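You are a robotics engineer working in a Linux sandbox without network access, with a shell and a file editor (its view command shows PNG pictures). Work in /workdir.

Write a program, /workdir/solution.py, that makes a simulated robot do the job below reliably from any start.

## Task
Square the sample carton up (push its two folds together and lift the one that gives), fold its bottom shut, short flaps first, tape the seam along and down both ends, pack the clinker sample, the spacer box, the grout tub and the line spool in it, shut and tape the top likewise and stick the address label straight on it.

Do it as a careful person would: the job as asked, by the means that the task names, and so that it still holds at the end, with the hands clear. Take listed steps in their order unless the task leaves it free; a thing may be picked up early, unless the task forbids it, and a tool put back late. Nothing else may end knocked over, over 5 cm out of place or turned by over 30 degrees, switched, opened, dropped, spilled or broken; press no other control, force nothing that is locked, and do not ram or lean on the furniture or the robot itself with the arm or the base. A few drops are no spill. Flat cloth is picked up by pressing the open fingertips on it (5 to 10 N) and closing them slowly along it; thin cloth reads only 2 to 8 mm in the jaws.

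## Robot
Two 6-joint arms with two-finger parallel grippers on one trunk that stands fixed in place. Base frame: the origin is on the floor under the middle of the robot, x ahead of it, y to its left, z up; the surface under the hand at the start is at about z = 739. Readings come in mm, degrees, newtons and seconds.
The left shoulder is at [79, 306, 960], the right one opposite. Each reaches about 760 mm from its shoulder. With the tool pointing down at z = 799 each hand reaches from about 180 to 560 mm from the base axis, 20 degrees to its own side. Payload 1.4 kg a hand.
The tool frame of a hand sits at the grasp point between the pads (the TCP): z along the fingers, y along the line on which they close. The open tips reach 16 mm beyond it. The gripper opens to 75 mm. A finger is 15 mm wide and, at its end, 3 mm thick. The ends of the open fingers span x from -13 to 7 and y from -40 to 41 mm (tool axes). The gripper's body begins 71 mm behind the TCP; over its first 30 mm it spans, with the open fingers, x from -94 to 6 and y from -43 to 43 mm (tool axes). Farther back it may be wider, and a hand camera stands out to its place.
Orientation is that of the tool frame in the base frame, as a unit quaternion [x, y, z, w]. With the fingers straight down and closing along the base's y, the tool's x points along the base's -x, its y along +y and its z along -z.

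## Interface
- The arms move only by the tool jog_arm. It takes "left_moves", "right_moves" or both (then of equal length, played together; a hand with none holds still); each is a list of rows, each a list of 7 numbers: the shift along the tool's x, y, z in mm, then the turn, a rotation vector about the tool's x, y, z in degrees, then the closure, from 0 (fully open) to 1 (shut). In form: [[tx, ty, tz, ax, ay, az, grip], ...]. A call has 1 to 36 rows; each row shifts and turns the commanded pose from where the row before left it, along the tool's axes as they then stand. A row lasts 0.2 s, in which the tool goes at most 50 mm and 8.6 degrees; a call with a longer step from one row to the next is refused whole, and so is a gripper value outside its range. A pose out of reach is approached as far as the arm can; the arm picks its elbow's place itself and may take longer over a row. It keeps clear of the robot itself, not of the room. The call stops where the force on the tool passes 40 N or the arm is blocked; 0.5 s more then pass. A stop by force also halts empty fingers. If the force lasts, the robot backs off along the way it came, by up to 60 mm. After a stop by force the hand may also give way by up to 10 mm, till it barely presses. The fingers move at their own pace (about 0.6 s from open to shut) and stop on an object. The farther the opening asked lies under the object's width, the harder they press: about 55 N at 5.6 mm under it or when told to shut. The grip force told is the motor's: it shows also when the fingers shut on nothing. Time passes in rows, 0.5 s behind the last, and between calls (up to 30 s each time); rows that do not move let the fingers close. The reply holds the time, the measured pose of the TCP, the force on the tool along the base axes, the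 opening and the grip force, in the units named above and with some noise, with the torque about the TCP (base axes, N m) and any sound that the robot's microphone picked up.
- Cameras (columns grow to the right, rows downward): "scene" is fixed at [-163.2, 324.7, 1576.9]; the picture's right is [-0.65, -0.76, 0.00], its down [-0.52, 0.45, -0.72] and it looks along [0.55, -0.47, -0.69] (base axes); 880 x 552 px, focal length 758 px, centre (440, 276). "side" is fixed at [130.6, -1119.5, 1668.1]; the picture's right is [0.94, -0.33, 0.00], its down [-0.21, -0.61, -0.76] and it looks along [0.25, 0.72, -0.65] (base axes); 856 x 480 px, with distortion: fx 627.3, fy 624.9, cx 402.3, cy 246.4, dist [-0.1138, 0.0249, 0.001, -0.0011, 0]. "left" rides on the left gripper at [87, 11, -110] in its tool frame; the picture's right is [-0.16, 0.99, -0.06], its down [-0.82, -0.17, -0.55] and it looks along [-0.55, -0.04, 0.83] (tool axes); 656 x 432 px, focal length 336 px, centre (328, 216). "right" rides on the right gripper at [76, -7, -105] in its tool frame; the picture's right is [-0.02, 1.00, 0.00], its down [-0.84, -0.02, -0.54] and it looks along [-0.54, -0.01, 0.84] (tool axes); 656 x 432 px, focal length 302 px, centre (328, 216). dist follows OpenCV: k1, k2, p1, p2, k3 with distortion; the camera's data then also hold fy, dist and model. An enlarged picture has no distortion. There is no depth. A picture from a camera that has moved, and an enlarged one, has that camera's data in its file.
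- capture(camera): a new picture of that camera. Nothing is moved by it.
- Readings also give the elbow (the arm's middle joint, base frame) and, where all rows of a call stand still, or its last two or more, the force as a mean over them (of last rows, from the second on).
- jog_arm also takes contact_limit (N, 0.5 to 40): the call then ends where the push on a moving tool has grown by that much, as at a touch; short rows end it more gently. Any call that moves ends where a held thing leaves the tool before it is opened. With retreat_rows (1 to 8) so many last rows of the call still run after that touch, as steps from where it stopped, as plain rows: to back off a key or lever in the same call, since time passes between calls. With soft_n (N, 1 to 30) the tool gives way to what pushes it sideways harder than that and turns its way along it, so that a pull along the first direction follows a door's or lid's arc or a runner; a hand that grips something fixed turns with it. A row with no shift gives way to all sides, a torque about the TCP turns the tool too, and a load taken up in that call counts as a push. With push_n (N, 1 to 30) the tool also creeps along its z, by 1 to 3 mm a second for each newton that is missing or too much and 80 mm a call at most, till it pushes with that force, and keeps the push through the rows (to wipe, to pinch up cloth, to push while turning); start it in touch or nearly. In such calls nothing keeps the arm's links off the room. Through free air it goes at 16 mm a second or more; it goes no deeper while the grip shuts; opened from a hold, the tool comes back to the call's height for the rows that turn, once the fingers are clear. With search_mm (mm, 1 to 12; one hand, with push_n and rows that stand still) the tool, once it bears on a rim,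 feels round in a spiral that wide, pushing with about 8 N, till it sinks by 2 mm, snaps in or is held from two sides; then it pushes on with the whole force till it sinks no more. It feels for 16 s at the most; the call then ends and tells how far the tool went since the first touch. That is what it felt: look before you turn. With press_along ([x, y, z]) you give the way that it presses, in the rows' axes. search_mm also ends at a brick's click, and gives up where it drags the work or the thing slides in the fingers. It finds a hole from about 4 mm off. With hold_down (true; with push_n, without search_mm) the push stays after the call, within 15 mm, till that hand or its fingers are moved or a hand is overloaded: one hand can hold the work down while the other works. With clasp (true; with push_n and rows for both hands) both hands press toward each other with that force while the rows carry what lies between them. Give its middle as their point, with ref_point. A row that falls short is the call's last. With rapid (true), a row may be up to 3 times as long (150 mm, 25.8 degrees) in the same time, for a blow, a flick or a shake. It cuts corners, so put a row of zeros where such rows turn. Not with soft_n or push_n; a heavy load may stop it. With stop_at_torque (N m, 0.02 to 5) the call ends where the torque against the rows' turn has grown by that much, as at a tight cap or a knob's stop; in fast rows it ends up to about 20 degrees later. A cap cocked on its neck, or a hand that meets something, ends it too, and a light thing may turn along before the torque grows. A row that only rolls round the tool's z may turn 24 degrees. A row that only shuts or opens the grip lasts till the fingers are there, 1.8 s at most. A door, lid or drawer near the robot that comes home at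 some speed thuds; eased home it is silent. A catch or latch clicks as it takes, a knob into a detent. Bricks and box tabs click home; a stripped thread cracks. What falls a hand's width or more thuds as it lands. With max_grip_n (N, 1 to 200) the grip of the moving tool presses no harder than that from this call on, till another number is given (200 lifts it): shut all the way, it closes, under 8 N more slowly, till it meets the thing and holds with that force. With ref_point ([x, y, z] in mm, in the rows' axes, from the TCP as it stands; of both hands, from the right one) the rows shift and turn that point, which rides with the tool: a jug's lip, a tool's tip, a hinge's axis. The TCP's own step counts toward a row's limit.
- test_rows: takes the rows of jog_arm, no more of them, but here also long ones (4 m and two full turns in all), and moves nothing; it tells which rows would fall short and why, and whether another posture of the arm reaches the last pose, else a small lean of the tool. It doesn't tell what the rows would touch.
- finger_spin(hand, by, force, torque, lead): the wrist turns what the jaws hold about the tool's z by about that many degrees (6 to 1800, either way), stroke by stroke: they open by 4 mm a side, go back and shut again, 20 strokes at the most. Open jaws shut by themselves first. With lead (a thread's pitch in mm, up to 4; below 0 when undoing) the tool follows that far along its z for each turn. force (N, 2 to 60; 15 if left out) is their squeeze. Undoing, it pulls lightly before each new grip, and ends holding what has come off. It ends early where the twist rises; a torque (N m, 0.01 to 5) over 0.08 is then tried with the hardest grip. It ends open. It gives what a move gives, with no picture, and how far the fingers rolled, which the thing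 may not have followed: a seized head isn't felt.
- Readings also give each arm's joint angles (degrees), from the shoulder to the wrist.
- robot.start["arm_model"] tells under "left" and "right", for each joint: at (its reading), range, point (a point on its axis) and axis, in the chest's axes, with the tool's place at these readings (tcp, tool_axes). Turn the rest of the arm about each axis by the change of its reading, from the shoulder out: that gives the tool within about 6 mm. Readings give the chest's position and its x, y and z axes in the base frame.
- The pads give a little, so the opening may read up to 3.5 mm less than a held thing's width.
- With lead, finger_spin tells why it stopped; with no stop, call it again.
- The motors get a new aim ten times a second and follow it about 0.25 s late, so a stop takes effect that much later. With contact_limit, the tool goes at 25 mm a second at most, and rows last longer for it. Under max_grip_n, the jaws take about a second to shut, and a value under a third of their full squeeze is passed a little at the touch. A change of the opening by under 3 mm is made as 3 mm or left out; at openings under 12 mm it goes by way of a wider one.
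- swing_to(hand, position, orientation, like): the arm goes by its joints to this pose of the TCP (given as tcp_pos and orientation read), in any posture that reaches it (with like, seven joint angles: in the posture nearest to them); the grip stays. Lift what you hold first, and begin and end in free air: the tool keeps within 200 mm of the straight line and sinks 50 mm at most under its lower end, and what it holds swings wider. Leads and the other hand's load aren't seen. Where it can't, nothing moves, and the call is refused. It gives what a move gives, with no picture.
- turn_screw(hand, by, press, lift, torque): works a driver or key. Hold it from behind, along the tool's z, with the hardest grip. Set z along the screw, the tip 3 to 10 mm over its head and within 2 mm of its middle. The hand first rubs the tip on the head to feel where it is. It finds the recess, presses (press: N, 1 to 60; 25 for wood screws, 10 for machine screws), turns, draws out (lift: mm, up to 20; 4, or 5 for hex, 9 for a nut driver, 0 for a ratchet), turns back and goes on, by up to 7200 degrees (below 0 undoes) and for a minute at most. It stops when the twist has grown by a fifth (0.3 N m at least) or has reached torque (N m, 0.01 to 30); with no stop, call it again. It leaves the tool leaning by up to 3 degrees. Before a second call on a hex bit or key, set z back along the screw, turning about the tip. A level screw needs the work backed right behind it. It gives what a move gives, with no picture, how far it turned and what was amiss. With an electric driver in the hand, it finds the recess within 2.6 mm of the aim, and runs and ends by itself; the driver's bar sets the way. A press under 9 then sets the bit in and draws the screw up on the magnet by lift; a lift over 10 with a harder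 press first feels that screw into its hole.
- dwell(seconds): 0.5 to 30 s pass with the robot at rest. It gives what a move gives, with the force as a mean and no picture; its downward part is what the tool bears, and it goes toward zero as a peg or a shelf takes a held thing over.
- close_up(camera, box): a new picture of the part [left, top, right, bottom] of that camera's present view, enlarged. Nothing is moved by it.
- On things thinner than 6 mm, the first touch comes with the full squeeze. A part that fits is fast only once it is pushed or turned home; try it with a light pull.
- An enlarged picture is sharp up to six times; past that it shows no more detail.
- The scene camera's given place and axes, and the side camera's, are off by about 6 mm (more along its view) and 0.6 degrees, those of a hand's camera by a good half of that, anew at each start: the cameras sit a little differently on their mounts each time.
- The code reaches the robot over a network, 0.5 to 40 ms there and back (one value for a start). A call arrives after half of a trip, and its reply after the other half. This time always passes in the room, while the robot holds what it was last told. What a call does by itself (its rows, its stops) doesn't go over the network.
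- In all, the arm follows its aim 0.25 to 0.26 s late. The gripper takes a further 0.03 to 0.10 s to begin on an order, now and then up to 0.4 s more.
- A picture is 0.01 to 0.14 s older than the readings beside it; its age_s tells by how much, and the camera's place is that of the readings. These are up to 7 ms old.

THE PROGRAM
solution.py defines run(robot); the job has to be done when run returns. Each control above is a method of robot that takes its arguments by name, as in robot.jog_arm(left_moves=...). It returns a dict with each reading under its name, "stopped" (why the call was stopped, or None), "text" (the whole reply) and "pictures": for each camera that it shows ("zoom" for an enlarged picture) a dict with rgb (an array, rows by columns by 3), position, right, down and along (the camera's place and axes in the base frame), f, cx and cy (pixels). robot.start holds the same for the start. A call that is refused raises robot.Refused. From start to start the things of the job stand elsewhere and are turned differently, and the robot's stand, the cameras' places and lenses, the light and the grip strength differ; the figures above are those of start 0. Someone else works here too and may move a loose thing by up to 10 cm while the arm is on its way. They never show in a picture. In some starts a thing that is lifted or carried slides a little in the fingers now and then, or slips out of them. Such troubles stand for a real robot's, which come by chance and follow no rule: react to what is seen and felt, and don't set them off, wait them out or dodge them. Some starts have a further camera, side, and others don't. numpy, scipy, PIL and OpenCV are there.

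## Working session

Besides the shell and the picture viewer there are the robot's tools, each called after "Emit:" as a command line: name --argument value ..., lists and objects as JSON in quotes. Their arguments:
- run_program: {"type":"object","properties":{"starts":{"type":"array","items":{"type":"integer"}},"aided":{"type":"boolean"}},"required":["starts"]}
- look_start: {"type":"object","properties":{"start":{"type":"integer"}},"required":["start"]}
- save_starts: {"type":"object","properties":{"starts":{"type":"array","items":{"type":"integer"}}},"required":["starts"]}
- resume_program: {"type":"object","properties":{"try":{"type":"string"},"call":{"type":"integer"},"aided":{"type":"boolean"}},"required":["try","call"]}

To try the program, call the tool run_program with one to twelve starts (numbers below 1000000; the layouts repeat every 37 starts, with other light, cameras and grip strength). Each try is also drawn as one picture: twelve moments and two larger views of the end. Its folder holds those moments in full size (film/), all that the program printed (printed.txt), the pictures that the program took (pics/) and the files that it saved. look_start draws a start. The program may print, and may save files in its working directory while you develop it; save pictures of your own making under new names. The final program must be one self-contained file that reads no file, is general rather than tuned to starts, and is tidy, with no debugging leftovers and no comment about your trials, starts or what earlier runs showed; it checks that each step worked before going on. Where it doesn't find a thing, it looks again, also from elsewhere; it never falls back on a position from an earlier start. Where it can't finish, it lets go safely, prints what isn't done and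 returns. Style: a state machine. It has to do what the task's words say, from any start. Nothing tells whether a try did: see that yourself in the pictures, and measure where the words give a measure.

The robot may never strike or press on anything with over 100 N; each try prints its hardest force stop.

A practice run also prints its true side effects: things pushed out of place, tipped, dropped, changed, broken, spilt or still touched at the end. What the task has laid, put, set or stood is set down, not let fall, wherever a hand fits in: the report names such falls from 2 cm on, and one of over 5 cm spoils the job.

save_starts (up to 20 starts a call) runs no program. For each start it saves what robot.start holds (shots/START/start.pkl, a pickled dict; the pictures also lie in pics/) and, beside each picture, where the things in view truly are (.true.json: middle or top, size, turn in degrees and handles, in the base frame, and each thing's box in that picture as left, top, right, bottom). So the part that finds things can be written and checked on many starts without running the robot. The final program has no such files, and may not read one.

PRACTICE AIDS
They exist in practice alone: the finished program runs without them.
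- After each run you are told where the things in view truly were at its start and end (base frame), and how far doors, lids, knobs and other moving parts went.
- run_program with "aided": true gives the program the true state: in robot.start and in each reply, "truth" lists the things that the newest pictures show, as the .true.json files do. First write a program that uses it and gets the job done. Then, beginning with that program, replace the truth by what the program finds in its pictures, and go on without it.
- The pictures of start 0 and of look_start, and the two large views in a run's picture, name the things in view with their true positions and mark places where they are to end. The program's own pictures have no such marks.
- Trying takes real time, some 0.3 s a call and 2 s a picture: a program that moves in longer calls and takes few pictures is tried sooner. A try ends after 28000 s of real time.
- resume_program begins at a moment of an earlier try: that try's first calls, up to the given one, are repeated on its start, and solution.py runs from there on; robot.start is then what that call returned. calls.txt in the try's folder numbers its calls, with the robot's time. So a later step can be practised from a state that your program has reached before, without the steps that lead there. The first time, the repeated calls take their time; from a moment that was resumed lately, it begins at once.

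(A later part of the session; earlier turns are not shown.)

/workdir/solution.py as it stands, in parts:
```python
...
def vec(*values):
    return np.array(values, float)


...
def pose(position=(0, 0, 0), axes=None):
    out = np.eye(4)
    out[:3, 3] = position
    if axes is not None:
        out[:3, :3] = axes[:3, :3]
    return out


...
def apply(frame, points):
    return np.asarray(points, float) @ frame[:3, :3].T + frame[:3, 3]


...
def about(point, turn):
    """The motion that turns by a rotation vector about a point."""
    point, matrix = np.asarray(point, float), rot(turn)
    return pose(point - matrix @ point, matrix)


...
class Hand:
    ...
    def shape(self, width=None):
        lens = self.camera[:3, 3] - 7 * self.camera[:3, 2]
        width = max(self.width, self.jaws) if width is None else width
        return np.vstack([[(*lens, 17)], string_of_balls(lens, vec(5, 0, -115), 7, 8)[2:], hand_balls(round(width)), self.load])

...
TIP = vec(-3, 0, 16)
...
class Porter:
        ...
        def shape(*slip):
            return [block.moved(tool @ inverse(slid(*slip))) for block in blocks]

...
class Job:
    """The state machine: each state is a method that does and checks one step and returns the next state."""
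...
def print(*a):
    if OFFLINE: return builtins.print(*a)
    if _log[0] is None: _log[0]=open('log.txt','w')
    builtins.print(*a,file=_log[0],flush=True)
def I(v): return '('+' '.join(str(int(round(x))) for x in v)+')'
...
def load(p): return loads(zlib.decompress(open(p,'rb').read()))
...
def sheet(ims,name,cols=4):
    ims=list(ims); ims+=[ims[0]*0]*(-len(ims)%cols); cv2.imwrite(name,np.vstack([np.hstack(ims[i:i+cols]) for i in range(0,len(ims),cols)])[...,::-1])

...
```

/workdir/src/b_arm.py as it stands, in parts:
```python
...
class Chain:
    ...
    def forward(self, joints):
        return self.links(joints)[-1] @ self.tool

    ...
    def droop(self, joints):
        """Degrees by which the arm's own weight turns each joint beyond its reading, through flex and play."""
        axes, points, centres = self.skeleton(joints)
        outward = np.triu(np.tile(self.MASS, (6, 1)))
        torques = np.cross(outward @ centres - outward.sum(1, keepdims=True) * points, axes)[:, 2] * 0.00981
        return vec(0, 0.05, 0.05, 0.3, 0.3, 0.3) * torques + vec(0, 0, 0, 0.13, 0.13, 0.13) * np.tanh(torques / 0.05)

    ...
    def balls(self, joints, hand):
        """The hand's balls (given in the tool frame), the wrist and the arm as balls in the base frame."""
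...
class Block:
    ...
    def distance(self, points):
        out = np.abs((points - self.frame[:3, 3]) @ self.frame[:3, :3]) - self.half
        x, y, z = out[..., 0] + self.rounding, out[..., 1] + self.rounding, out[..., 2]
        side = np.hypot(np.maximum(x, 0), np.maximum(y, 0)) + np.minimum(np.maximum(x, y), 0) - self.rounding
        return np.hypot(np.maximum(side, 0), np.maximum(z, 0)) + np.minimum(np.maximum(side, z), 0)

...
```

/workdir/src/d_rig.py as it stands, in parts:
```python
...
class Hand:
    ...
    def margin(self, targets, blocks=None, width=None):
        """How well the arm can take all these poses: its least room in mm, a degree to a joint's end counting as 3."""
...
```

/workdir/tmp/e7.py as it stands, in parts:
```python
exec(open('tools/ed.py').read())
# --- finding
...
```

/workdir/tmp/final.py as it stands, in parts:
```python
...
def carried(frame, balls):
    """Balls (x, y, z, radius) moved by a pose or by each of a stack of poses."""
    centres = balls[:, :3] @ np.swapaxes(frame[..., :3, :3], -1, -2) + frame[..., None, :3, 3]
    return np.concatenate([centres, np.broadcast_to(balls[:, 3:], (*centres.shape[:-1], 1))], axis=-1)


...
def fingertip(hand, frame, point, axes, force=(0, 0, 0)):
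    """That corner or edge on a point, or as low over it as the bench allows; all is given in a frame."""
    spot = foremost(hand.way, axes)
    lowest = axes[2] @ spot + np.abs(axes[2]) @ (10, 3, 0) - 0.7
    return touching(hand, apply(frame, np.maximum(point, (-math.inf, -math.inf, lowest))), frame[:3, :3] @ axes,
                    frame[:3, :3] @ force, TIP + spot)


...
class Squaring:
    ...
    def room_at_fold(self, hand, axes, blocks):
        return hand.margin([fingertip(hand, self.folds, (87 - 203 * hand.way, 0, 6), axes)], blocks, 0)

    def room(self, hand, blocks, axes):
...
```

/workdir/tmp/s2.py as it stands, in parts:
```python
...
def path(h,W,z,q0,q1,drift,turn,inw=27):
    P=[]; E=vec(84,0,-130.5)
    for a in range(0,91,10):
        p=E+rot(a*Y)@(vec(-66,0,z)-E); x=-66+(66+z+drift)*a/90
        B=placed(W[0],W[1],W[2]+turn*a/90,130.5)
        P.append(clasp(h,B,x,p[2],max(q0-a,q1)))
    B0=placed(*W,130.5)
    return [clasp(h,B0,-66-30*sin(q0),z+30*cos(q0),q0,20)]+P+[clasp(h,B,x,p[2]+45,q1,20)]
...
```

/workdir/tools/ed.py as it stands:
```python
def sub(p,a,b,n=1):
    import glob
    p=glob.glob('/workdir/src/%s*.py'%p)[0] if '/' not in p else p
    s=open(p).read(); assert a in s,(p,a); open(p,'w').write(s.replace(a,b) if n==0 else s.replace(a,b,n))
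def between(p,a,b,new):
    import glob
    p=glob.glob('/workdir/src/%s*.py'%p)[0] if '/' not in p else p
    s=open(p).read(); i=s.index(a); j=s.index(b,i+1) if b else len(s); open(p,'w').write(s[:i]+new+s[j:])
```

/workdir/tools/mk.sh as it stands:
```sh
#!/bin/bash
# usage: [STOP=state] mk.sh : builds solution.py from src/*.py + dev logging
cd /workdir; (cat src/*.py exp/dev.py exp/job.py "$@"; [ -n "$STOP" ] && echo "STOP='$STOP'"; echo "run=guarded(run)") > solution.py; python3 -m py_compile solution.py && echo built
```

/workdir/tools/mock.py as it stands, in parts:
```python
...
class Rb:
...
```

```bash
cd /workdir && python3 - <<'E'
import sys,glob; sys.path[:0]=['/workdir/tools','/workdir']
from mock import *
from solution import *
S.OFFLINE=True
job=S.Job(Rb(10)); h=job.left
h.chain.base=S.about(h.chain.foot-739*S.Z,-1*S.Y)@S.pose(-739*S.Z)
for pi,j in ((1,(44,56,137,-84,119,78)),(2,(44,55,138,-85,120,78))):
    d=load(sorted(glob.glob('runs/102_start269/p*.pkl'))[pi]); T=d['things']
    j=vec(*j); j=j+h.chain.droop(j); B=h.chain.balls(j,h.shape(0)); t=h.chain.forward(j); tip=apply(t,TIP); B[:,2]-=tip[2]-9
    builtins.print(I(tip),t[:3,:3].round(2).T.tolist())
    for n,bl in T.items():
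        c=np.min([b.distance(B[:,:3])-B[:,3] for b in bl],0); c2=np.where(B[:,3]>6,c,999); k=c2.argmin()
        if c2[k]<50: builtins.print('  ',n,round(c.min()),round(c2[k]),k,len(B),I(B[k]))
sheet([cv2.resize(cv2.imread('runs/102_start269/pics/%s.png'%n)[...,::-1],(560,400)) for n in('259_left','260_zoom')],'tmp/m.jpg',2)
E
sed -n '244,250p' runs/102_start269/calls.txt; grep -n "def balls" -A22 src/b_arm.py
```

```text
(442 8 26) [[-0.32, -0.87, -0.36], [-0.17, 0.43, -0.89], [0.93, -0.22, -0.28]]
   bench -4 -4 0 61 (289 -40 3 17)
   sample carton -5 -5 18 61 (350 47 9 14)
   label feeder 29 29 29 61 (404 87 68 12)
   line spool 36 36 50 61 (235 133 100 33)
   spacer box 7 7 8 61 (305 80 70 31)
(442 11 35) [[-0.3, -0.88, -0.36], [-0.16, 0.42, -0.89], [0.94, -0.21, -0.27]]
   bench -7 -7 0 61 (290 -39 0 17)
   sample carton -5 -4 39 61 (407 19 11 7)
   label feeder 30 30 29 61 (402 91 67 12)
   line spool 32 32 50 61 (233 134 96 33)
   spacer box 4 4 8 61 (303 81 67 31)
244 307.3 s capture
245 307.4 s close_up
246 307.4 s close_up
247 307.9 s test_rows
248 309.4 s jog_arm
249 309.5 s test_rows
250 312.4 s jog_arm
93:    def balls(self, joints, hand):
94-        """The hand's balls (given in the tool frame), the wrist and the arm as balls in the base frame."""
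95-        links = self.links(joints)
96-        motor = apply(self.tool, self.wrist_in_tool) + 60 * X
97-        parts = [(links[5] @ self.tool, hand),
98-                 (links[3], string_of_balls(motor, self.point[3], 30, 3)),
99-                 (links[2], string_of_balls(self.point[3], self.point[2] + (10, -36, 62), 33, 8)),
100-                 (links[1], string_of_balls(self.point[2], (self.point[1] + self.point[2]) / 2, 45, 3))]
101-        return np.concatenate([carried(link, balls) for link, balls in parts], axis=-2)
102-
103-
104-def string_of_balls(start, end, radius, count):
105-    return np.array([(*p, radius) for p in np.linspace(start, end, count)])
106-
107-
108-def carried(frame, balls):
109-    """Balls (x, y, z, radius) moved by a pose or by each of a stack of poses."""
110-    centres = balls[:, :3] @ np.swapaxes(frame[..., :3, :3], -1, -2) + frame[..., None, :3, 3]
111-    return np.concatenate([centres, np.broadcast_to(balls[:, 3:], (*centres.shape[:-1], 1))], axis=-1)
112-
113-
114-@functools.lru_cache(maxsize=None)
115-def hand_balls(width):
```

```bash
cd /workdir && pkill -f tools/dry.py; cat tmp/dry.txt | cut -c1-100; python3 - <<'E'
exec(open('tools/ed.py').read())
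sub('j_s','''        return hand.margin([fingertip(hand, self.folds, (87 - 203 * hand.way, 0, 6), axes)], blocks, 0)
''','''        """The room of a hand at its fold; its camera must not come down on the bench before its fingertips do."""
        aim = fingertip(hand, self.folds, (87 - 203 * hand.way, 0, 6), axes)
        *_, height, radius = carried(aim.tool, hand.shape(0))[0]
        return min(hand.margin([aim], blocks, 0), height - radius - 4)
''')
E
tools/mk.sh; (python3 -u tools/dry.py > tmp/dry.txt 2>&1 &) ; sleep 560; cut -c1-150 tmp/dry.txt
```

```text
0 n512 50s W2 (54 26 -23) sq 0/35/-24 0/16/-24 R:gun/20 R:gun/0 R:tub R:spo [7] R:sam [3] R:box R:gu
1 n574 47s W1 sq 0/35/12 0/16/-36 R:gun/0 R:gun/0 R:gun/0 R:tub L:spo R:spo L:sam [1] R:sam L:box [3
2 n502 53s W0 (1 7 -26) sq 0/35/-24 0/16/-24 R:gun/10 R:tub [2] R:spo [4] R:sam L:box [1] R:box R:gu
3 n538 54s W0 (-28 -8 8) [2] L:box sq 0/35/-48 0/16/-12 R:gun/10 R:tub L:spo [7] R:spo L:sam [4] R:s
4 n567 58s W0 (67 -16 -8) R:gun/0 sq 0/35/-36 0/16/0 R:gun/0 L:tub R:tub L:spo R:spo [4] R:sam L:box
built
0 n513 52s W2 (54 6 -3) R:gun/20 sq 0/35/0 0/16/-36 R:gun/10 R:tub R:spo [7] R:sam [3] R:box R:gun/10 R:gun/10
1 n574 50s W1 sq 0/35/12 0/16/-36 R:gun/0 R:gun/0 R:gun/0 R:tub L:spo R:spo L:sam [1] R:sam L:box [3] R:box R:gun/0 R:gun/0
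2 n502 55s W0 (1 7 -26) sq 0/35/-24 0/16/-24 R:gun/10 R:tub [2] R:spo [4] R:sam L:box [1] R:box R:gun/10
3 n539 57s W0 (-28 -8 8) [2] L:box sq 25/62/-24 0/16/-12 R:gun/10 R:tub L:spo [7] R:spo L:sam [4] R:sam [3] R:box R:gun/10
4 n567 60s W0 (67 -16 -8) R:gun/0 sq 0/35/-36 0/16/0 R:gun/0 L:tub R:tub L:spo R:spo [4] R:sam L:box [5] R:box R:gun/0 R:gun/0
5 n567 71s W0 (3 -42 0) R:box (3 -22 10) sq 0/35/-24 0/16/0 R:gun/0 R:gun/0 R:tub L:spo [6] R:spo [4] R:sam L:box [1] R:box R:gun/0 R:gun/0
6 n582 82s W0 (-9 -24 3) R:tub R:gun/0 sq 0/35/0 0/16/-24 R:gun/0 R:gun/0 R:tub L:spo [2] R:spo [4] R:sam L:box [3] R:box R:gun/0 R:gun/0
7 n531 69s W2 (-1 -12 5) sq 0/35/0 0/16/-24 R:gun/25 R:gun/0 R:tub L:spo [6] R:spo [1] R:sam [0] R:box R:gun/0 R:gun/0
8 n510 61s W0 sq 0/35/-48 0/16/-12 L:tub sq 25/48/-36 0/16/-12 R:gun/0 [7] R:tub [2] R:spo L:sam [4] R:sam [1] R:box R:gun/0
9 n530 73s W0 (-4 -19 12) L:box R:gun/0 sq 0/48/24 0/16/-36 R:gun/0 [7] R:tub [1] R:spo [4] R:sam [0] R:box R:gun/0 R:gun/0
10 n566 56s W0 (13 -23 18) sq 25/48/0 0/16/-12 R:gun/0 R:gun/0 L:tub R:tub L:spo R:spo L:sam [4] R:sam [1] R:box R:gun/0 R:gun/0
11 n570 48s W2 (-33 7 5) L:sam [5] R:box sq 25/48/-36 0/16/0 R:gun/0 R:gun/0 R:tub R:spo [4] R:sam L:box [2] R:box R:gun/0 R:gun/0
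12 n529 50s W0 (40 -67 0) sq 0/35/-12 0/16/0 R:gun/0 R:gun/0 R:tub [1] R:spo [2] R:sam L:box [0] R:box R:gun/0 R:gun/0
13 n523 40s W0 sq 0/35/0 0/16/-36 R:gun/0 R:gun/0 R:tub [7] R:spo [4] R:sam L:box [3] R:box R:gun/0 R:gun/0
14 n535 44s W0 sq 0/35/0 0/16/-24 L:sam R:gun/0 R:gun/0 R:tub [1] R:spo [4] R:sam L:box [0] R:box R:gun/0 R:gun/0
15 n534 72s W0 (-9 -54 0) R:gun/15 sq 0/48/24 0/16/-36 R:gun/5 R:tub [7] R:spo L:sam [4] R:sam [2] R:box R:gun/5 R:gun/5
16 n550 81s W0 (-28 -17 0) L:box R:gun/0 sq 25/48/-36 0/16/-12 R:gun/0 R:tub L:spo R:spo [4] R:sam [3] R:box R:gun/0 R:gun/0
17 n577 72s W1 (-36 -21 0) L:box sq 0/35/-36 0/16/0 R:gun/0 [0] R:tub R:tub L:spo [7] R:spo L:sam [1] R:sam L:box [2] R:box R:gun/0
```

```bash
cd /workdir && for i in $(seq 57); do pgrep -f tools/dry.py >/dev/null || break; sleep 10; done; tail -n +19 tmp/dry.txt | cut -c1-130; grep -c . tmp/dry.txt; grep -i "fail\|no room\|Trace" tmp/dry.txt | cut -c1-300
```

```text
18 n548 64s W0 (-3 -81 0) R:gun/0 sq 0/35/-48 0/16/0 R:gun/0 R:gun/0 R:tub [6] R:spo [2] R:sam L:box [1] R:box R:gun/0 R:gun/0
19 n511 56s W1 (-30 -54 21) R:gun/0 sq 0/35/-24 0/16/0 R:gun/0 R:tub [1] R:spo [0] R:sam [2] R:box R:gun/0 R:gun/0
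20 n606 71s W1 (-29 20 -6) L:tub L:sam sq 0/62/0 0/16/-24 R:gun/0 R:gun/0 R:tub L:spo R:spo L:sam [1] R:sam L:box [1] R:box R:gun/
21 n572 57s W1 (1 -18 8) R:gun/0 sq 0/35/0 0/16/-24 R:gun/0 R:tub L:spo R:spo L:sam [1] R:sam L:box [0] R:box R:gun/0 R:gun/0
22 n530 59s W2 (6 -25 21) R:gun/0 sq 0/35/-36 0/16/-24 R:gun/0 R:gun/0 [6] R:tub [2] R:spo [4] R:sam [3] R:box R:gun/0 R:gun/0
23 n541 52s W1 sq 0/35/0 0/16/0 R:gun/15 R:gun/0 R:tub L:spo R:spo [1] R:sam L:box [2] R:box R:gun/0 R:gun/0
24 n573 59s W1 (1 6 -14) L:sam sq 0/48/0 0/16/-24 R:gun/0 R:gun/0 [1] R:tub [2] R:spo L:sam [1] R:sam L:box [1] R:box R:gun/0 R:gu
25 n551 65s W1 (2 -5 9) L:spo sq 0/35/-12 0/16/-12 R:gun/0 R:gun/0 R:tub [6] R:spo [1] R:sam L:box [2] R:box R:gun/0 R:gun/0
26 n567 74s W1 (41 2 0) R:gun/0 sq 0/35/0 0/16/-12 R:gun/0 R:gun/0 R:tub L:spo [6] R:spo [1] R:sam L:box [1] R:box R:gun/0 R:gun/0
27 n568 51s W0 (24 -27 -5) R:gun/0 sq 0/35/-36 0/16/0 R:gun/0 R:gun/0 R:tub L:spo R:spo [4] R:sam [7] L:box [2] R:box R:gun/0 R:gu
28 n551 47s W0 (-9 -31 0) sq 0/35/-48 0/16/0 R:gun/0 R:gun/0 R:tub R:spo [6] L:sam [1] R:sam L:box [0] R:box R:gun/0 R:gun/0
29 n573 54s W0 (-21 3 -10) L:sam L:spo sq 0/35/-36 0/16/-24 R:gun/0 R:gun/0 R:tub [3] R:spo [4] R:sam L:box [2] R:box R:gun/0 R:gu
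30 n569 86s W2 (-57 7 -32) L:sam sq 25/48/-36 0/16/-24 R:gun/0 R:gun/0 R:tub R:spo L:sam [4] R:sam L:box [5] R:box R:gun/0 R:gun/0
31 n605 73s W1 (-10 14 0) L:sam L:spo sq 0/35/0 0/16/-36 R:gun/0 R:gun/0 R:tub L:spo R:spo L:sam [1] R:sam L:box [0] R:box R:gun/0
32 n549 61s W0 (-5 -49 0) R:gun/0 sq 25/48/-36 0/16/-12 R:gun/0 R:gun/0 R:tub R:spo [4] R:sam L:box [2] R:box R:gun/0 R:gun/0
33 n583 101s W2 (41 -34 -5) L:sam L:box R:gun/0 sq 0/48/24 0/16/-12 R:gun/0 R:gun/0 R:tub R:spo [6] R:sam L:box [3] R:box R:gun/0 
34 n550 96s W2 (-17 -11 0) L:sam L:tub R:gun/0 sq 25/48/-36 0/16/-12 R:gun/0 R:tub R:spo [6] R:sam [1] R:box R:gun/0 R:gun/0
35 n521 72s W1 (28 -12 14) sq 0/35/0 0/16/-12 R:gun/0 R:tub L:spo R:spo [1] R:sam L:box [1] R:box R:gun/0
36 n551 67s W0 sq 0/35/0 0/16/-36 L:box R:gun/0 sq 0/35/0 0/16/-12 R:gun/0 R:gun/0 R:tub [1] R:spo [3] R:sam L:box [1] R:box R:gun
37
```

```bash
cd /workdir && tools/mk.sh && rm -rf old/src_110 && cp -r src old/src_110
```

```text
built
```

Emit:
run_program --starts '[272,273,274,275,276,277,278,279,280,281,282,283]'

```text
start 272: the program ran to its end; ended at 2723 s after 1926 calls; force stops 0; side effects: none; picture: runs/110_start272/film.png
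truly, at the start (base frame, mm): sample carton middle [433.0, -211.0, 735.0], turned -91.0 degrees; clinker sample middle [396.0, 40.0, 746.0], turned 93.0 degrees; sample carton inside top [388.0, -210.0, 817.0], turned -91.0 degrees; spacer box middle [555.0, 14.0, 752.0], turned 4.0 degrees; grout tub middle [470.0, 186.0, 751.0], turned -150.0 degrees; line spool middle [346.0, 216.0, 753.0], turned -103.0 degrees; address label middle [588.0, 133.0, 809.0], turned -103.0 degrees; sample carton left bottom flap middle [346.0, -179.0, 742.0], turned to 0.0 degrees (shut 90.0, open 0.0); sample carton front bottom flap middle [341.0, -209.0, 735.0], turned to 0.0 degrees (shut 90.0, open 0.0); sample carton left wall middle [433.0, -181.0, 742.0], turned to 2.0 degrees (shut 90.0, open 0.0); sample carton left top flap middle [521.0, -183.0, 742.0], turned to 0.0 degrees (shut 90.0, open 0.0); sample carton back bottom flap middle [338.0, -369.0, 745.0], turned to 0.0 degrees (shut 90.0, open 0.0); sample carton front top flap middle [524.0, -213.0, 735.0], turned to 0.0 degrees (shut 90.0, open 0.0); sample carton back wall middle [429.0, -371.0, 745.0], turned to 178.0 degrees (shut 90.0, open 0.0); sample carton back top flap middle [520.0, -373.0, 745.0], turned to 0.0 degrees (shut 90.0, open 0.0); crayon pack middle [554.0, 296.0, 745.0], turned 9.0 degrees
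truly, at the end (base frame, mm): sample carton middle [538.0, -185.0, 786.0], turned -55.0 degrees; clinker sample middle [433.0, -221.0, 752.0], turned 123.0 degrees; sample carton inside top [471.0, -232.0, 741.0], turned -55.0 degrees; spacer box middle [507.0, -214.0, 757.0], turned -56.0 degrees; grout tub middle [498.0, -293.0, 758.0], turned 138.0 degrees; line spool middle [459.0, -142.0, 760.0], turned -23.0 degrees; address label middle [588.0, 133.0, 809.0], turned -103.0 degrees; sample carton back wall middle [401.0, -273.0, 786.0], turned to 87.9 degrees (shut 90.0, open 0.0); sample carton back top flap middle [427.0, -255.0, 861.0], turned to 53.1 degrees (shut 90.0, open 0.0); red tape gun middle [476.0, -601.0, 778.0], turned 56.0 degrees; crayon pack middle [554.0, 296.0, 745.0], turned 9.0 degrees; sample carton right top flap middle [511.0, -287.0, 834.0], turned to 88.8 degrees (shut 90.0, open 0.0); sample carton back bottom flap middle [434.0, -250.0, 735.0], turned to 90.0 degrees (shut 90.0, open 0.0); sample carton right wall middle [533.0, -321.0, 786.0], turned to 92.1 degrees (shut 90.0, open 0.0); spare tape roll middle [452.0, -743.0, 757.0], turned -89.0 degrees; sample carton left top flap middle [428.0, -172.0, 834.0], turned to 88.8 degrees (shut 90.0, open 0.0)
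truly, parts that move: sample carton left bottom flap turns from 90 (shut) to 0 (open) degrees: 0 at the start, 0 to 126.5 on the way, 89.7 at the end; sample carton front bottom flap turns from 90 (shut) to 0 (open) degrees: 0 at the start, -21.7 to 90.3 on the way, 90 at the end; sample carton left wall turns from 90 (shut) to 0 (open) degrees: 2 at the start, 2 to 135 on the way, 92.1 at the end; sample carton left top flap turns from 90 (shut) to 0 (open) degrees: 0 at the start, -0.5 to 121.1 on the way, 88.8 at the end; sample carton back bottom flap turns from 90 (shut) to 0 (open) degrees: 0 at the start, -20.5 to 90.3 on the way, 90 at the end; sample carton front top flap turns from 90 (shut) to 0 (open) degrees: 0 at the start, -20.4 to 90.3 on the way, 53.1 at the end; sample carton back wall turns from 90 (shut) to 0 (open) degrees: 178 at the start, 45 to 178 on the way, 87.9 at the end; sample carton back top flap turns from 90 (shut) to 0 (open) degrees: 0 at the start, -21.1 to 90.3 on the way, 53.1 at the end

start 273: the program ran to its end; ended at 1664 s after 1441 calls; force stops 0; side effects: none; picture: runs/110_start273/film.png
truly, at the start (base frame, mm): sample carton middle [432.0, -266.0, 742.0], turned -80.0 degrees; clinker sample middle [327.0, -41.0, 753.0], turned 177.0 degrees; sample carton inside top [388.0, -274.0, 823.0], turned -80.0 degrees; spacer box middle [397.0, 111.0, 756.0], turned -123.0 degrees; grout tub middle [464.0, 24.0, 758.0], turned 41.0 degrees; line spool middle [493.0, 159.0, 757.0], turned -103.0 degrees; address label middle [575.0, 39.0, 815.0], turned -86.0 degrees; sample carton left bottom flap middle [340.0, -252.0, 748.0], turned to 0.0 degrees (shut 90.0, open 0.0); sample carton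 front bottom flap middle [342.0, -282.0, 742.0], turned to 0.0 degrees (shut 90.0, open 0.0); sample carton left wall middle [426.0, -236.0, 748.0], turned to 2.0 degrees (shut 90.0, open 0.0); sample carton back bottom flap middle [371.0, -440.0, 751.0], turned to 0.0 degrees (shut 90.0, open 0.0); sample carton left top flap middle [512.0, -220.0, 748.0], turned to 0.0 degrees (shut 90.0, open 0.0); sample carton front top flap middle [521.0, -249.0, 742.0], turned to 0.0 degrees (shut 90.0, open 0.0); sample carton back wall middle [461.0, -423.0, 751.0], turned to 178.0 degrees (shut 90.0, open 0.0); sample carton right bottom flap middle [380.0, -468.0, 744.0], turned to -0.0 degrees (shut 90.0, open 0.0); crayon pack middle [510.0, 260.0, 752.0], turned 5.0 degrees
truly, at the end (base frame, mm): sample carton middle [528.0, -180.0, 792.0], turned -56.0 degrees; clinker sample middle [422.0, -220.0, 760.0], turned -56.0 degrees; sample carton inside top [461.0, -226.0, 748.0], turned -56.0 degrees; spacer box middle [494.0, -206.0, 763.0], turned -54.0 degrees; address label middle [427.0, -244.0, 845.0], turned -146.0 degrees; sample carton back wall middle [390.0, -268.0, 792.0], turned to 88.1 degrees (shut 90.0, open 0.0); sample carton back top flap middle [424.0, -245.0, 843.0], turned to 90.2 degrees (shut 90.0, open 0.0); crayon pack middle [510.0, 260.0, 752.0], turned 5.0 degrees; sample carton right top flap middle [501.0, -282.0, 839.0], turned to 89.9 degrees (shut 90.0, open 0.0); sample carton back bottom flap middle [424.0, -245.0, 742.0], turned to 90.0 degrees (shut 90.0, open 0.0); sample carton right wall middle [523.0, -316.0, 792.0], turned to 91.9 degrees (shut 90.0, open 0.0); sample carton left top flap middle [418.0, -166.0, 839.0], turned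 to 89.9 degrees (shut 90.0, open 0.0); red tape gun middle [515.0, -645.0, 769.0], turned -13.0 degrees; sample carton right bottom flap middle [501.0, -282.0, 745.0], turned to 89.7 degrees (shut 90.0, open 0.0); sample carton front top flap middle [495.0, -203.0, 843.0], turned to 90.2 degrees (shut 90.0, open 0.0); sample carton left wall middle [396.0, -131.0, 792.0], turned to 91.9 degrees (shut 90.0, open 0.0)
truly, parts that move: sample carton left bottom flap turns from 90 (shut) to 0 (open) degrees: 0 at the start, -0.2 to 126.6 on the way, 89.7 at the end; sample carton front bottom flap turns from 90 (shut) to 0 (open) degrees: 0 at the start, -21.2 to 90.3 on the way, 90 at the end; sample carton left wall turns from 90 (shut) to 0 (open) degrees: 2 at the start, 2 to 135 on the way, 91.9 at the end; sample carton back bottom flap turns from 90 (shut) to 0 (open) degrees: 0 at the start, -20.6 to 90.3 on the way, 90 at the end; sample carton left top flap turns from 90 (shut) to 0 (open) degrees: 0 at the start, -2.5 to 124 on the way, 89.9 at the end; sample carton front top flap turns from 90 (shut) to 0 (open) degrees: 0 at the start, -20.6 to 90.3 on the way, 90.2 at the end; sample carton back wall turns from 90 (shut) to 0 (open) degrees: 178 at the start, 45 to 178 on the way, 88.1 at the end; sample carton right bottom flap turns from 90 (shut) to 0 (open) degrees: -0 at the start, -1.5 to 125.7 on the way, 89.7 at the end

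start 274: the program ran to its end; ended at 1142 s after 900 calls; force stops 0; side effects: none; picture: runs/110_start274/film.png
truly, at the start (base frame, mm): sample carton middle [534.0, -186.0, 746.0], turned -82.0 degrees; clinker sample middle [486.0, 136.0, 756.0], turned -152.0 degrees; sample carton inside top [489.0, -192.0, 828.0], turned -82.0 degrees; spacer box middle [386.0, 7.0, 762.0], turned 83.0 degrees; grout tub middle [331.0, 129.0, 765.0], turned 162.0 degrees; line spool middle [351.0, 253.0, 762.0], turned -12.0 degrees; address label middle [569.0, 34.0, 819.0], turned -89.0 degrees; sample carton left bottom flap middle [443.0, -168.0, 753.0], turned to 0.0 degrees (shut 90.0, open 0.0); sample carton front bottom flap middle [443.0, -199.0, 746.0], turned to 0.0 degrees (shut 90.0, open 0.0); sample carton left wall middle [529.0, -156.0, 753.0], turned to 2.0 degrees (shut 90.0, open 0.0); sample carton back bottom flap middle [465.0, -357.0, 756.0], turned to 0.0 degrees (shut 90.0, open 0.0); sample carton right bottom flap middle [473.0, -386.0, 749.0], turned to -0.0 degrees (shut 90.0, open 0.0); sample carton back wall middle [555.0, -345.0, 756.0], turned to 178.0 degrees (shut 90.0, open 0.0); label feeder middle [595.0, 35.0, 782.0], turned -89.0 degrees; crayon pack middle [504.0, 281.0, 755.0], turned -7.0 degrees; sample carton left top flap middle [616.0, -144.0, 753.0], turned to 0.0 degrees (shut 90.0, open 0.0)
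truly, at the end (base frame, mm): sample carton middle [552.0, -180.0, 797.0], turned -58.0 degrees; clinker sample middle [486.0, 136.0, 756.0], turned -152.0 degrees; sample carton inside top [482.0, -223.0, 752.0], turned -58.0 degrees; spacer box middle [360.0, 21.0, 762.0], turned 179.0 degrees; grout tub middle [390.0, 178.0, 765.0], turned 162.0 degrees; line spool middle [351.0, 253.0, 762.0], turned -12.0 degrees; address label middle [569.0, 35.0, 819.0], turned -89.0 degrees; sample carton back top flap middle [405.0, -265.0, 888.0], turned to -7.8 degrees (shut 90.0, open 0.0); crayon pack middle [504.0, 281.0, 755.0], turned -7.0 degrees; sample carton back wall middle [410.0, -262.0, 797.0], turned to 88.4 degrees (shut 90.0, open 0.0); sample carton right top flap middle [539.0, -316.0, 884.0], turned to 0.0 degrees (shut 90.0, open 0.0); sample carton back bottom flap middle [444.0, -241.0, 746.0], turned to 90.2 degrees (shut 90.0, open 0.0); sample carton right wall middle [539.0, -317.0, 797.0], turned to 91.6 degrees (shut 90.0, open 0.0); red tape gun middle [497.0, -682.0, 773.0], turned 17.0 degrees; sample carton right bottom flap middle [519.0, -281.0, 750.0], turned to 89.9 degrees (shut 90.0, open 0.0); sample carton left top flap middle [423.0, -126.0, 884.0], turned to 1.1 degrees (shut 90.0, open 0.0)
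truly, parts that move: sample carton left bottom flap turns from 90 (shut) to 0 (open) degrees: 0 at the start, -0.4 to 127.2 on the way, 89.9 at the end; sample carton front bottom flap turns from 90 (shut) to 0 (open) degrees: 0 at the start, -21.5 to 90.3 on the way, 90.2 at the end; sample carton left wall turns from 90 (shut) to 0 (open) degrees: 2 at the start, 2 to 135 on the way, 91.6 at the end; sample carton back bottom flap turns from 90 (shut) to 0 (open) degrees: 0 at the start, -20.4 to 90.3 on the way, 90.2 at the end; sample carton right bottom flap turns from 90 (shut) to 0 (open) degrees: -0 at the start, -0 to 124.5 on the way, 89.9 at the end; sample carton back wall turns from 90 (shut) to 0 (open) degrees: 178 at the start, 45 to 178 on the way, 88.4 at the end; sample carton left top flap turns from 90 (shut) to 0 (open) degrees: 0 at the start, 0 to 1.2 on the way, 1.1 at the end; sample carton right wall turns from 90 (shut) to 0 (open) degrees: 2 at the start, 2 to 135 on the way, 91.6 at the end

start 275: the program ran to its end; ended at 1846 s after 1540 calls; force stops 0; side effects: none; picture: runs/110_start275/film.png
truly, at the start (base frame, mm): sample carton middle [513.0, -203.0, 735.0], turned -92.0 degrees; clinker sample middle [396.0, 39.0, 745.0], turned -131.0 degrees; sample carton inside top [469.0, -201.0, 816.0], turned -92.0 degrees; spacer box middle [334.0, -189.0, 751.0], turned -124.0 degrees; grout tub middle [298.0, -37.0, 752.0], turned -176.0 degrees; line spool middle [591.0, 129.0, 750.0], turned 29.0 degrees; address label middle [576.0, 26.0, 808.0], turned -90.0 degrees; sample carton front bottom flap middle [422.0, -199.0, 735.0], turned to 0.0 degrees (shut 90.0, open 0.0); sample carton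 left bottom flap middle [427.0, -169.0, 741.0], turned to 0.0 degrees (shut 90.0, open 0.0); sample carton back bottom flap middle [415.0, -359.0, 744.0], turned to 0.0 degrees (shut 90.0, open 0.0); sample carton left wall middle [514.0, -173.0, 741.0], turned to 2.0 degrees (shut 90.0, open 0.0); sample carton right bottom flap middle [418.0, -389.0, 737.0], turned to -0.0 degrees (shut 90.0, open 0.0); sample carton back wall middle [506.0, -363.0, 744.0], turned to 178.0 degrees (shut 90.0, open 0.0); sample carton right wall middle [505.0, -393.0, 737.0], turned to 2.0 degrees (shut 90.0, open 0.0); crayon pack middle [509.0, 228.0, 744.0], turned 18.0 degrees; sample carton left top flap middle [602.0, -176.0, 741.0], turned to 0.0 degrees (shut 90.0, open 0.0)
truly, at the end (base frame, mm): sample carton middle [535.0, -178.0, 785.0], turned -54.0 degrees; clinker sample middle [434.0, -221.0, 752.0], turned -58.0 degrees; sample carton inside top [469.0, -227.0, 741.0], turned -54.0 degrees; spacer box middle [503.0, -202.0, 758.0], turned 126.0 degrees; grout tub middle [503.0, -285.0, 760.0], turned 67.0 degrees; address label middle [434.0, -249.0, 838.0], turned -145.0 degrees; sample carton back wall middle [400.0, -270.0, 785.0], turned to 87.8 degrees (shut 90.0, open 0.0); sample carton back top flap middle [432.0, -246.0, 836.0], turned to 90.2 degrees (shut 90.0, open 0.0); crayon pack middle [509.0, 228.0, 744.0], turned 18.0 degrees; red tape gun middle [500.0, -566.0, 762.0], turned 21.0 degrees; sample carton right top flap middle [511.0, -281.0, 832.0], turned to 89.9 degrees (shut 90.0, open 0.0); sample carton back bottom flap middle [432.0, -246.0, 735.0], turned to 90.0 degrees (shut 90.0, open 0.0); sample carton right wall middle [533.0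, -314.0, 785.0], turned to 92.2 degrees (shut 90.0, open 0.0); sample carton left top flap middle [424.0, -168.0, 832.0], turned to 89.9 degrees (shut 90.0, open 0.0); sample carton right bottom flap middle [511.0, -281.0, 738.0], turned to 89.7 degrees (shut 90.0, open 0.0); sample carton front top flap middle [503.0, -202.0, 836.0], turned to 90.2 degrees (shut 90.0, open 0.0)
truly, parts that move: sample carton front bottom flap turns from 90 (shut) to 0 (open) degrees: 0 at the start, -21.1 to 90.3 on the way, 90 at the end; sample carton left bottom flap turns from 90 (shut) to 0 (open) degrees: 0 at the start, 0 to 127.4 on the way, 89.7 at the end; sample carton back bottom flap turns from 90 (shut) to 0 (open) degrees: 0 at the start, -20.7 to 90.3 on the way, 90 at the end; sample carton left wall turns from 90 (shut) to 0 (open) degrees: 2 at the start, 2 to 135 on the way, 92.2 at the end; sample carton right bottom flap turns from 90 (shut) to 0 (open) degrees: -0 at the start, -0 to 125.7 on the way, 89.7 at the end; sample carton back wall turns from 90 (shut) to 0 (open) degrees: 178 at the start, 45 to 178 on the way, 87.8 at the end; sample carton right wall turns from 90 (shut) to 0 (open) degrees: 2 at the start, 2 to 135 on the way, 92.2 at the end; sample carton left top flap turns from 90 (shut) to 0 (open) degrees: 0 at the start, -6.1 to 122.3 on the way, 89.9 at the end

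start 276: the program ran to its end; ended at 1913 s after 1630 calls; force stops 0; side effects: none; picture: runs/110_start276/film.png
truly, at the start (base frame, mm): sample carton middle [501.0, -99.0, 740.0], turned -116.0 degrees; clinker sample middle [404.0, 122.0, 751.0], turned -129.0 degrees; sample carton inside top [461.0, -80.0, 821.0], turned -116.0 degrees; spacer box middle [510.0, 90.0, 755.0], turned -7.0 degrees; grout tub middle [699.0, -13.0, 758.0], turned 57.0 degrees; line spool middle [474.0, 265.0, 755.0], turned -139.0 degrees; address label middle [645.0, 124.0, 813.0], turned -103.0 degrees; sample carton back bottom flap middle [348.0, -203.0, 749.0], turned to 0.0 degrees (shut 90.0, open 0.0); sample carton right bottom flap middle [339.0, -232.0, 742.0], turned to -0.0 degrees (shut 90.0, open 0.0); sample carton front bottom flap middle [419.0, -59.0, 740.0], turned to 0.0 degrees (shut 90.0, open 0.0); sample carton left bottom flap middle [435.0, -34.0, 746.0], turned to 0.0 degrees (shut 90.0, open 0.0); sample carton back wall middle [430.0, -243.0, 749.0], turned to 178.0 degrees (shut 90.0, open 0.0); sample carton right wall middle [417.0, -270.0, 742.0], turned to 2.0 degrees (shut 90.0, open 0.0); sample carton left wall middle [514.0, -72.0, 746.0], turned to 2.0 degrees (shut 90.0, open 0.0); sample carton back top flap middle [512.0, -283.0, 749.0], turned to 0.0 degrees (shut 90.0, open 0.0); sample carton right top flap middle [496.0, -308.0, 742.0], turned to -0.0 degrees (shut 90.0, open 0.0)
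truly, at the end (base frame, mm): sample carton middle [553.0, -160.0, 790.0], turned -55.0 degrees; clinker sample middle [445.0, -198.0, 758.0], turned -59.0 degrees; sample carton inside top [486.0, -207.0, 746.0], turned -55.0 degrees; spacer box middle [517.0, -183.0, 762.0], turned -54.0 degrees; grout tub middle [512.0, -267.0, 765.0], turned 106.0 degrees; line spool middle [472.0, -119.0, 763.0], turned -13.0 degrees; address label middle [452.0, -226.0, 843.0], turned -144.0 degrees; red tape gun middle [479.0, -510.0, 767.0], turned 51.0 degrees; sample carton back wall middle [416.0, -249.0, 790.0], turned to 87.8 degrees (shut 90.0, open 0.0); sample carton back top flap middle [449.0, -226.0, 841.0], turned to 90.2 degrees (shut 90.0, open 0.0); crayon pack middle [614.0, 329.0, 748.0], turned -30.0 degrees; sample carton right top flap middle [527.0, -262.0, 837.0], turned to 89.9 degrees (shut 90.0, open 0.0); spare tape roll middle [505.0, -706.0, 761.0], turned -94.0 degrees; sample carton back bottom flap middle [449.0, -226.0, 740.0], turned to 90.0 degrees (shut 90.0, open 0.0); sample carton right wall middle [549.0, -296.0, 790.0], turned to 92.2 degrees (shut 90.0, open 0.0); sample carton left top flap middle [442.0, -147.0, 837.0], turned to 89.9 degrees (shut 90.0, open 0.0)
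truly, parts that move: sample carton back bottom flap turns from 90 (shut) to 0 (open) degrees: 0 at the start, -20.3 to 90.3 on the way, 90 at the end; sample carton right bottom flap turns from 90 (shut) to 0 (open) degrees: -0 at the start, -0 to 126.4 on the way, 89.7 at the end; sample carton front bottom flap turns from 90 (shut) to 0 (open) degrees: 0 at the start, -21.5 to 90.3 on the way, 90 at the end; sample carton left bottom flap turns from 90 (shut) to 0 (open) degrees: 0 at the start, -1 to 128 on the way, 89.7 at the end; sample carton back wall turns from 90 (shut) to 0 (open) degrees: 178 at the start, 45 to 178 on the way, 87.8 at the end; sample carton right wall turns from 90 (shut) to 0 (open) degrees: 2 at the start, 2 to 135 on the way, 92.2 at the end; sample carton left wall turns from 90 (shut) to 0 (open) degrees: 2 at the start, 2 to 135 on the way, 92.2 at the end; sample carton back top flap turns from 90 (shut) to 0 (open) degrees: 0 at the start, -21.1 to 90.3 on the way, 90.2 at the end

start 277: the program ran to its end; ended at 1716 s after 1493 calls; force stops 0; side effects: none; picture: runs/110_start277/film.png
truly, at the start (base frame, mm): sample carton middle [508.0, -158.0, 747.0], turned -119.0 degrees; clinker sample middle [281.0, 183.0, 757.0], turned -94.0 degrees; sample carton inside top [469.0, -137.0, 828.0], turned -119.0 degrees; spacer box middle [416.0, 210.0, 763.0], turned -167.0 degrees; grout tub middle [409.0, 50.0, 764.0], turned -106.0 degrees; line spool middle [314.0, 18.0, 764.0], turned 92.0 degrees; address label middle [523.0, 51.0, 820.0], turned -85.0 degrees; sample carton back bottom flap middle [351.0, -254.0, 756.0], turned to 0.0 degrees (shut 90.0, open 0.0); sample carton front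 bottom flap middle [429.0, -114.0, 747.0], turned to 0.0 degrees (shut 90.0, open 0.0); sample carton left bottom flap middle [447.0, -90.0, 753.0], turned to 0.0 degrees (shut 90.0, open 0.0); sample carton right bottom flap middle [340.0, -282.0, 749.0], turned to -0.0 degrees (shut 90.0, open 0.0); sample carton back wall middle [431.0, -298.0, 756.0], turned to 178.0 degrees (shut 90.0, open 0.0); sample carton left wall middle [523.0, -132.0, 753.0], turned to 2.0 degrees (shut 90.0, open 0.0); sample carton right wall middle [416.0, -325.0, 749.0], turned to 2.0 degrees (shut 90.0, open 0.0); crayon pack middle [455.0, 303.0, 755.0], turned 11.0 degrees; label feeder middle [549.0, 53.0, 782.0], turned -85.0 degrees
truly, at the end (base frame, mm): 
truly, parts that move: sample carton back bottom flap turns from 90 (shut) to 0 (open) degrees: 0 at the start, -20.2 to 90.3 on the way, 90 at the end; sample carton front bottom flap turns from 90 (shut) to 0 (open) degrees: 0 at the start, -21.8 to 90.3 on the way, 90 at the end; sample carton left bottom flap turns from 90 (shut) to 0 (open) degrees: 0 at the start, -0.5 to 127 on the way, 89.7 at the end; sample carton right bottom flap turns from 90 (shut) to 0 (open) degrees: -0 at the start, -0.8 to 125.4 on the way, 89.7 at the end; sample carton back wall turns from 90 (shut) to 0 (open) degrees: 178 at the start, 45 to 178 on the way, 87.8 at the end; sample carton left wall turns from 90 (shut) to 0 (open) degrees: 2 at the start, 2 to 135 on the way, 92.2 at the end; sample carton right wall turns from 90 (shut) to 0 (open) degrees: 2 at the start, 2 to 135 on the way, 92.2 at the end; sample carton right top flap turns from 90 (shut) to 0 (open) degrees: -0 at the start, -1.4 to 119.8 on the way, 89.9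 at the end

start 278: the program ran to its end; ended at 2910 s after 2334 calls; force stops 0; side effects: none; picture: runs/110_start278/film.png
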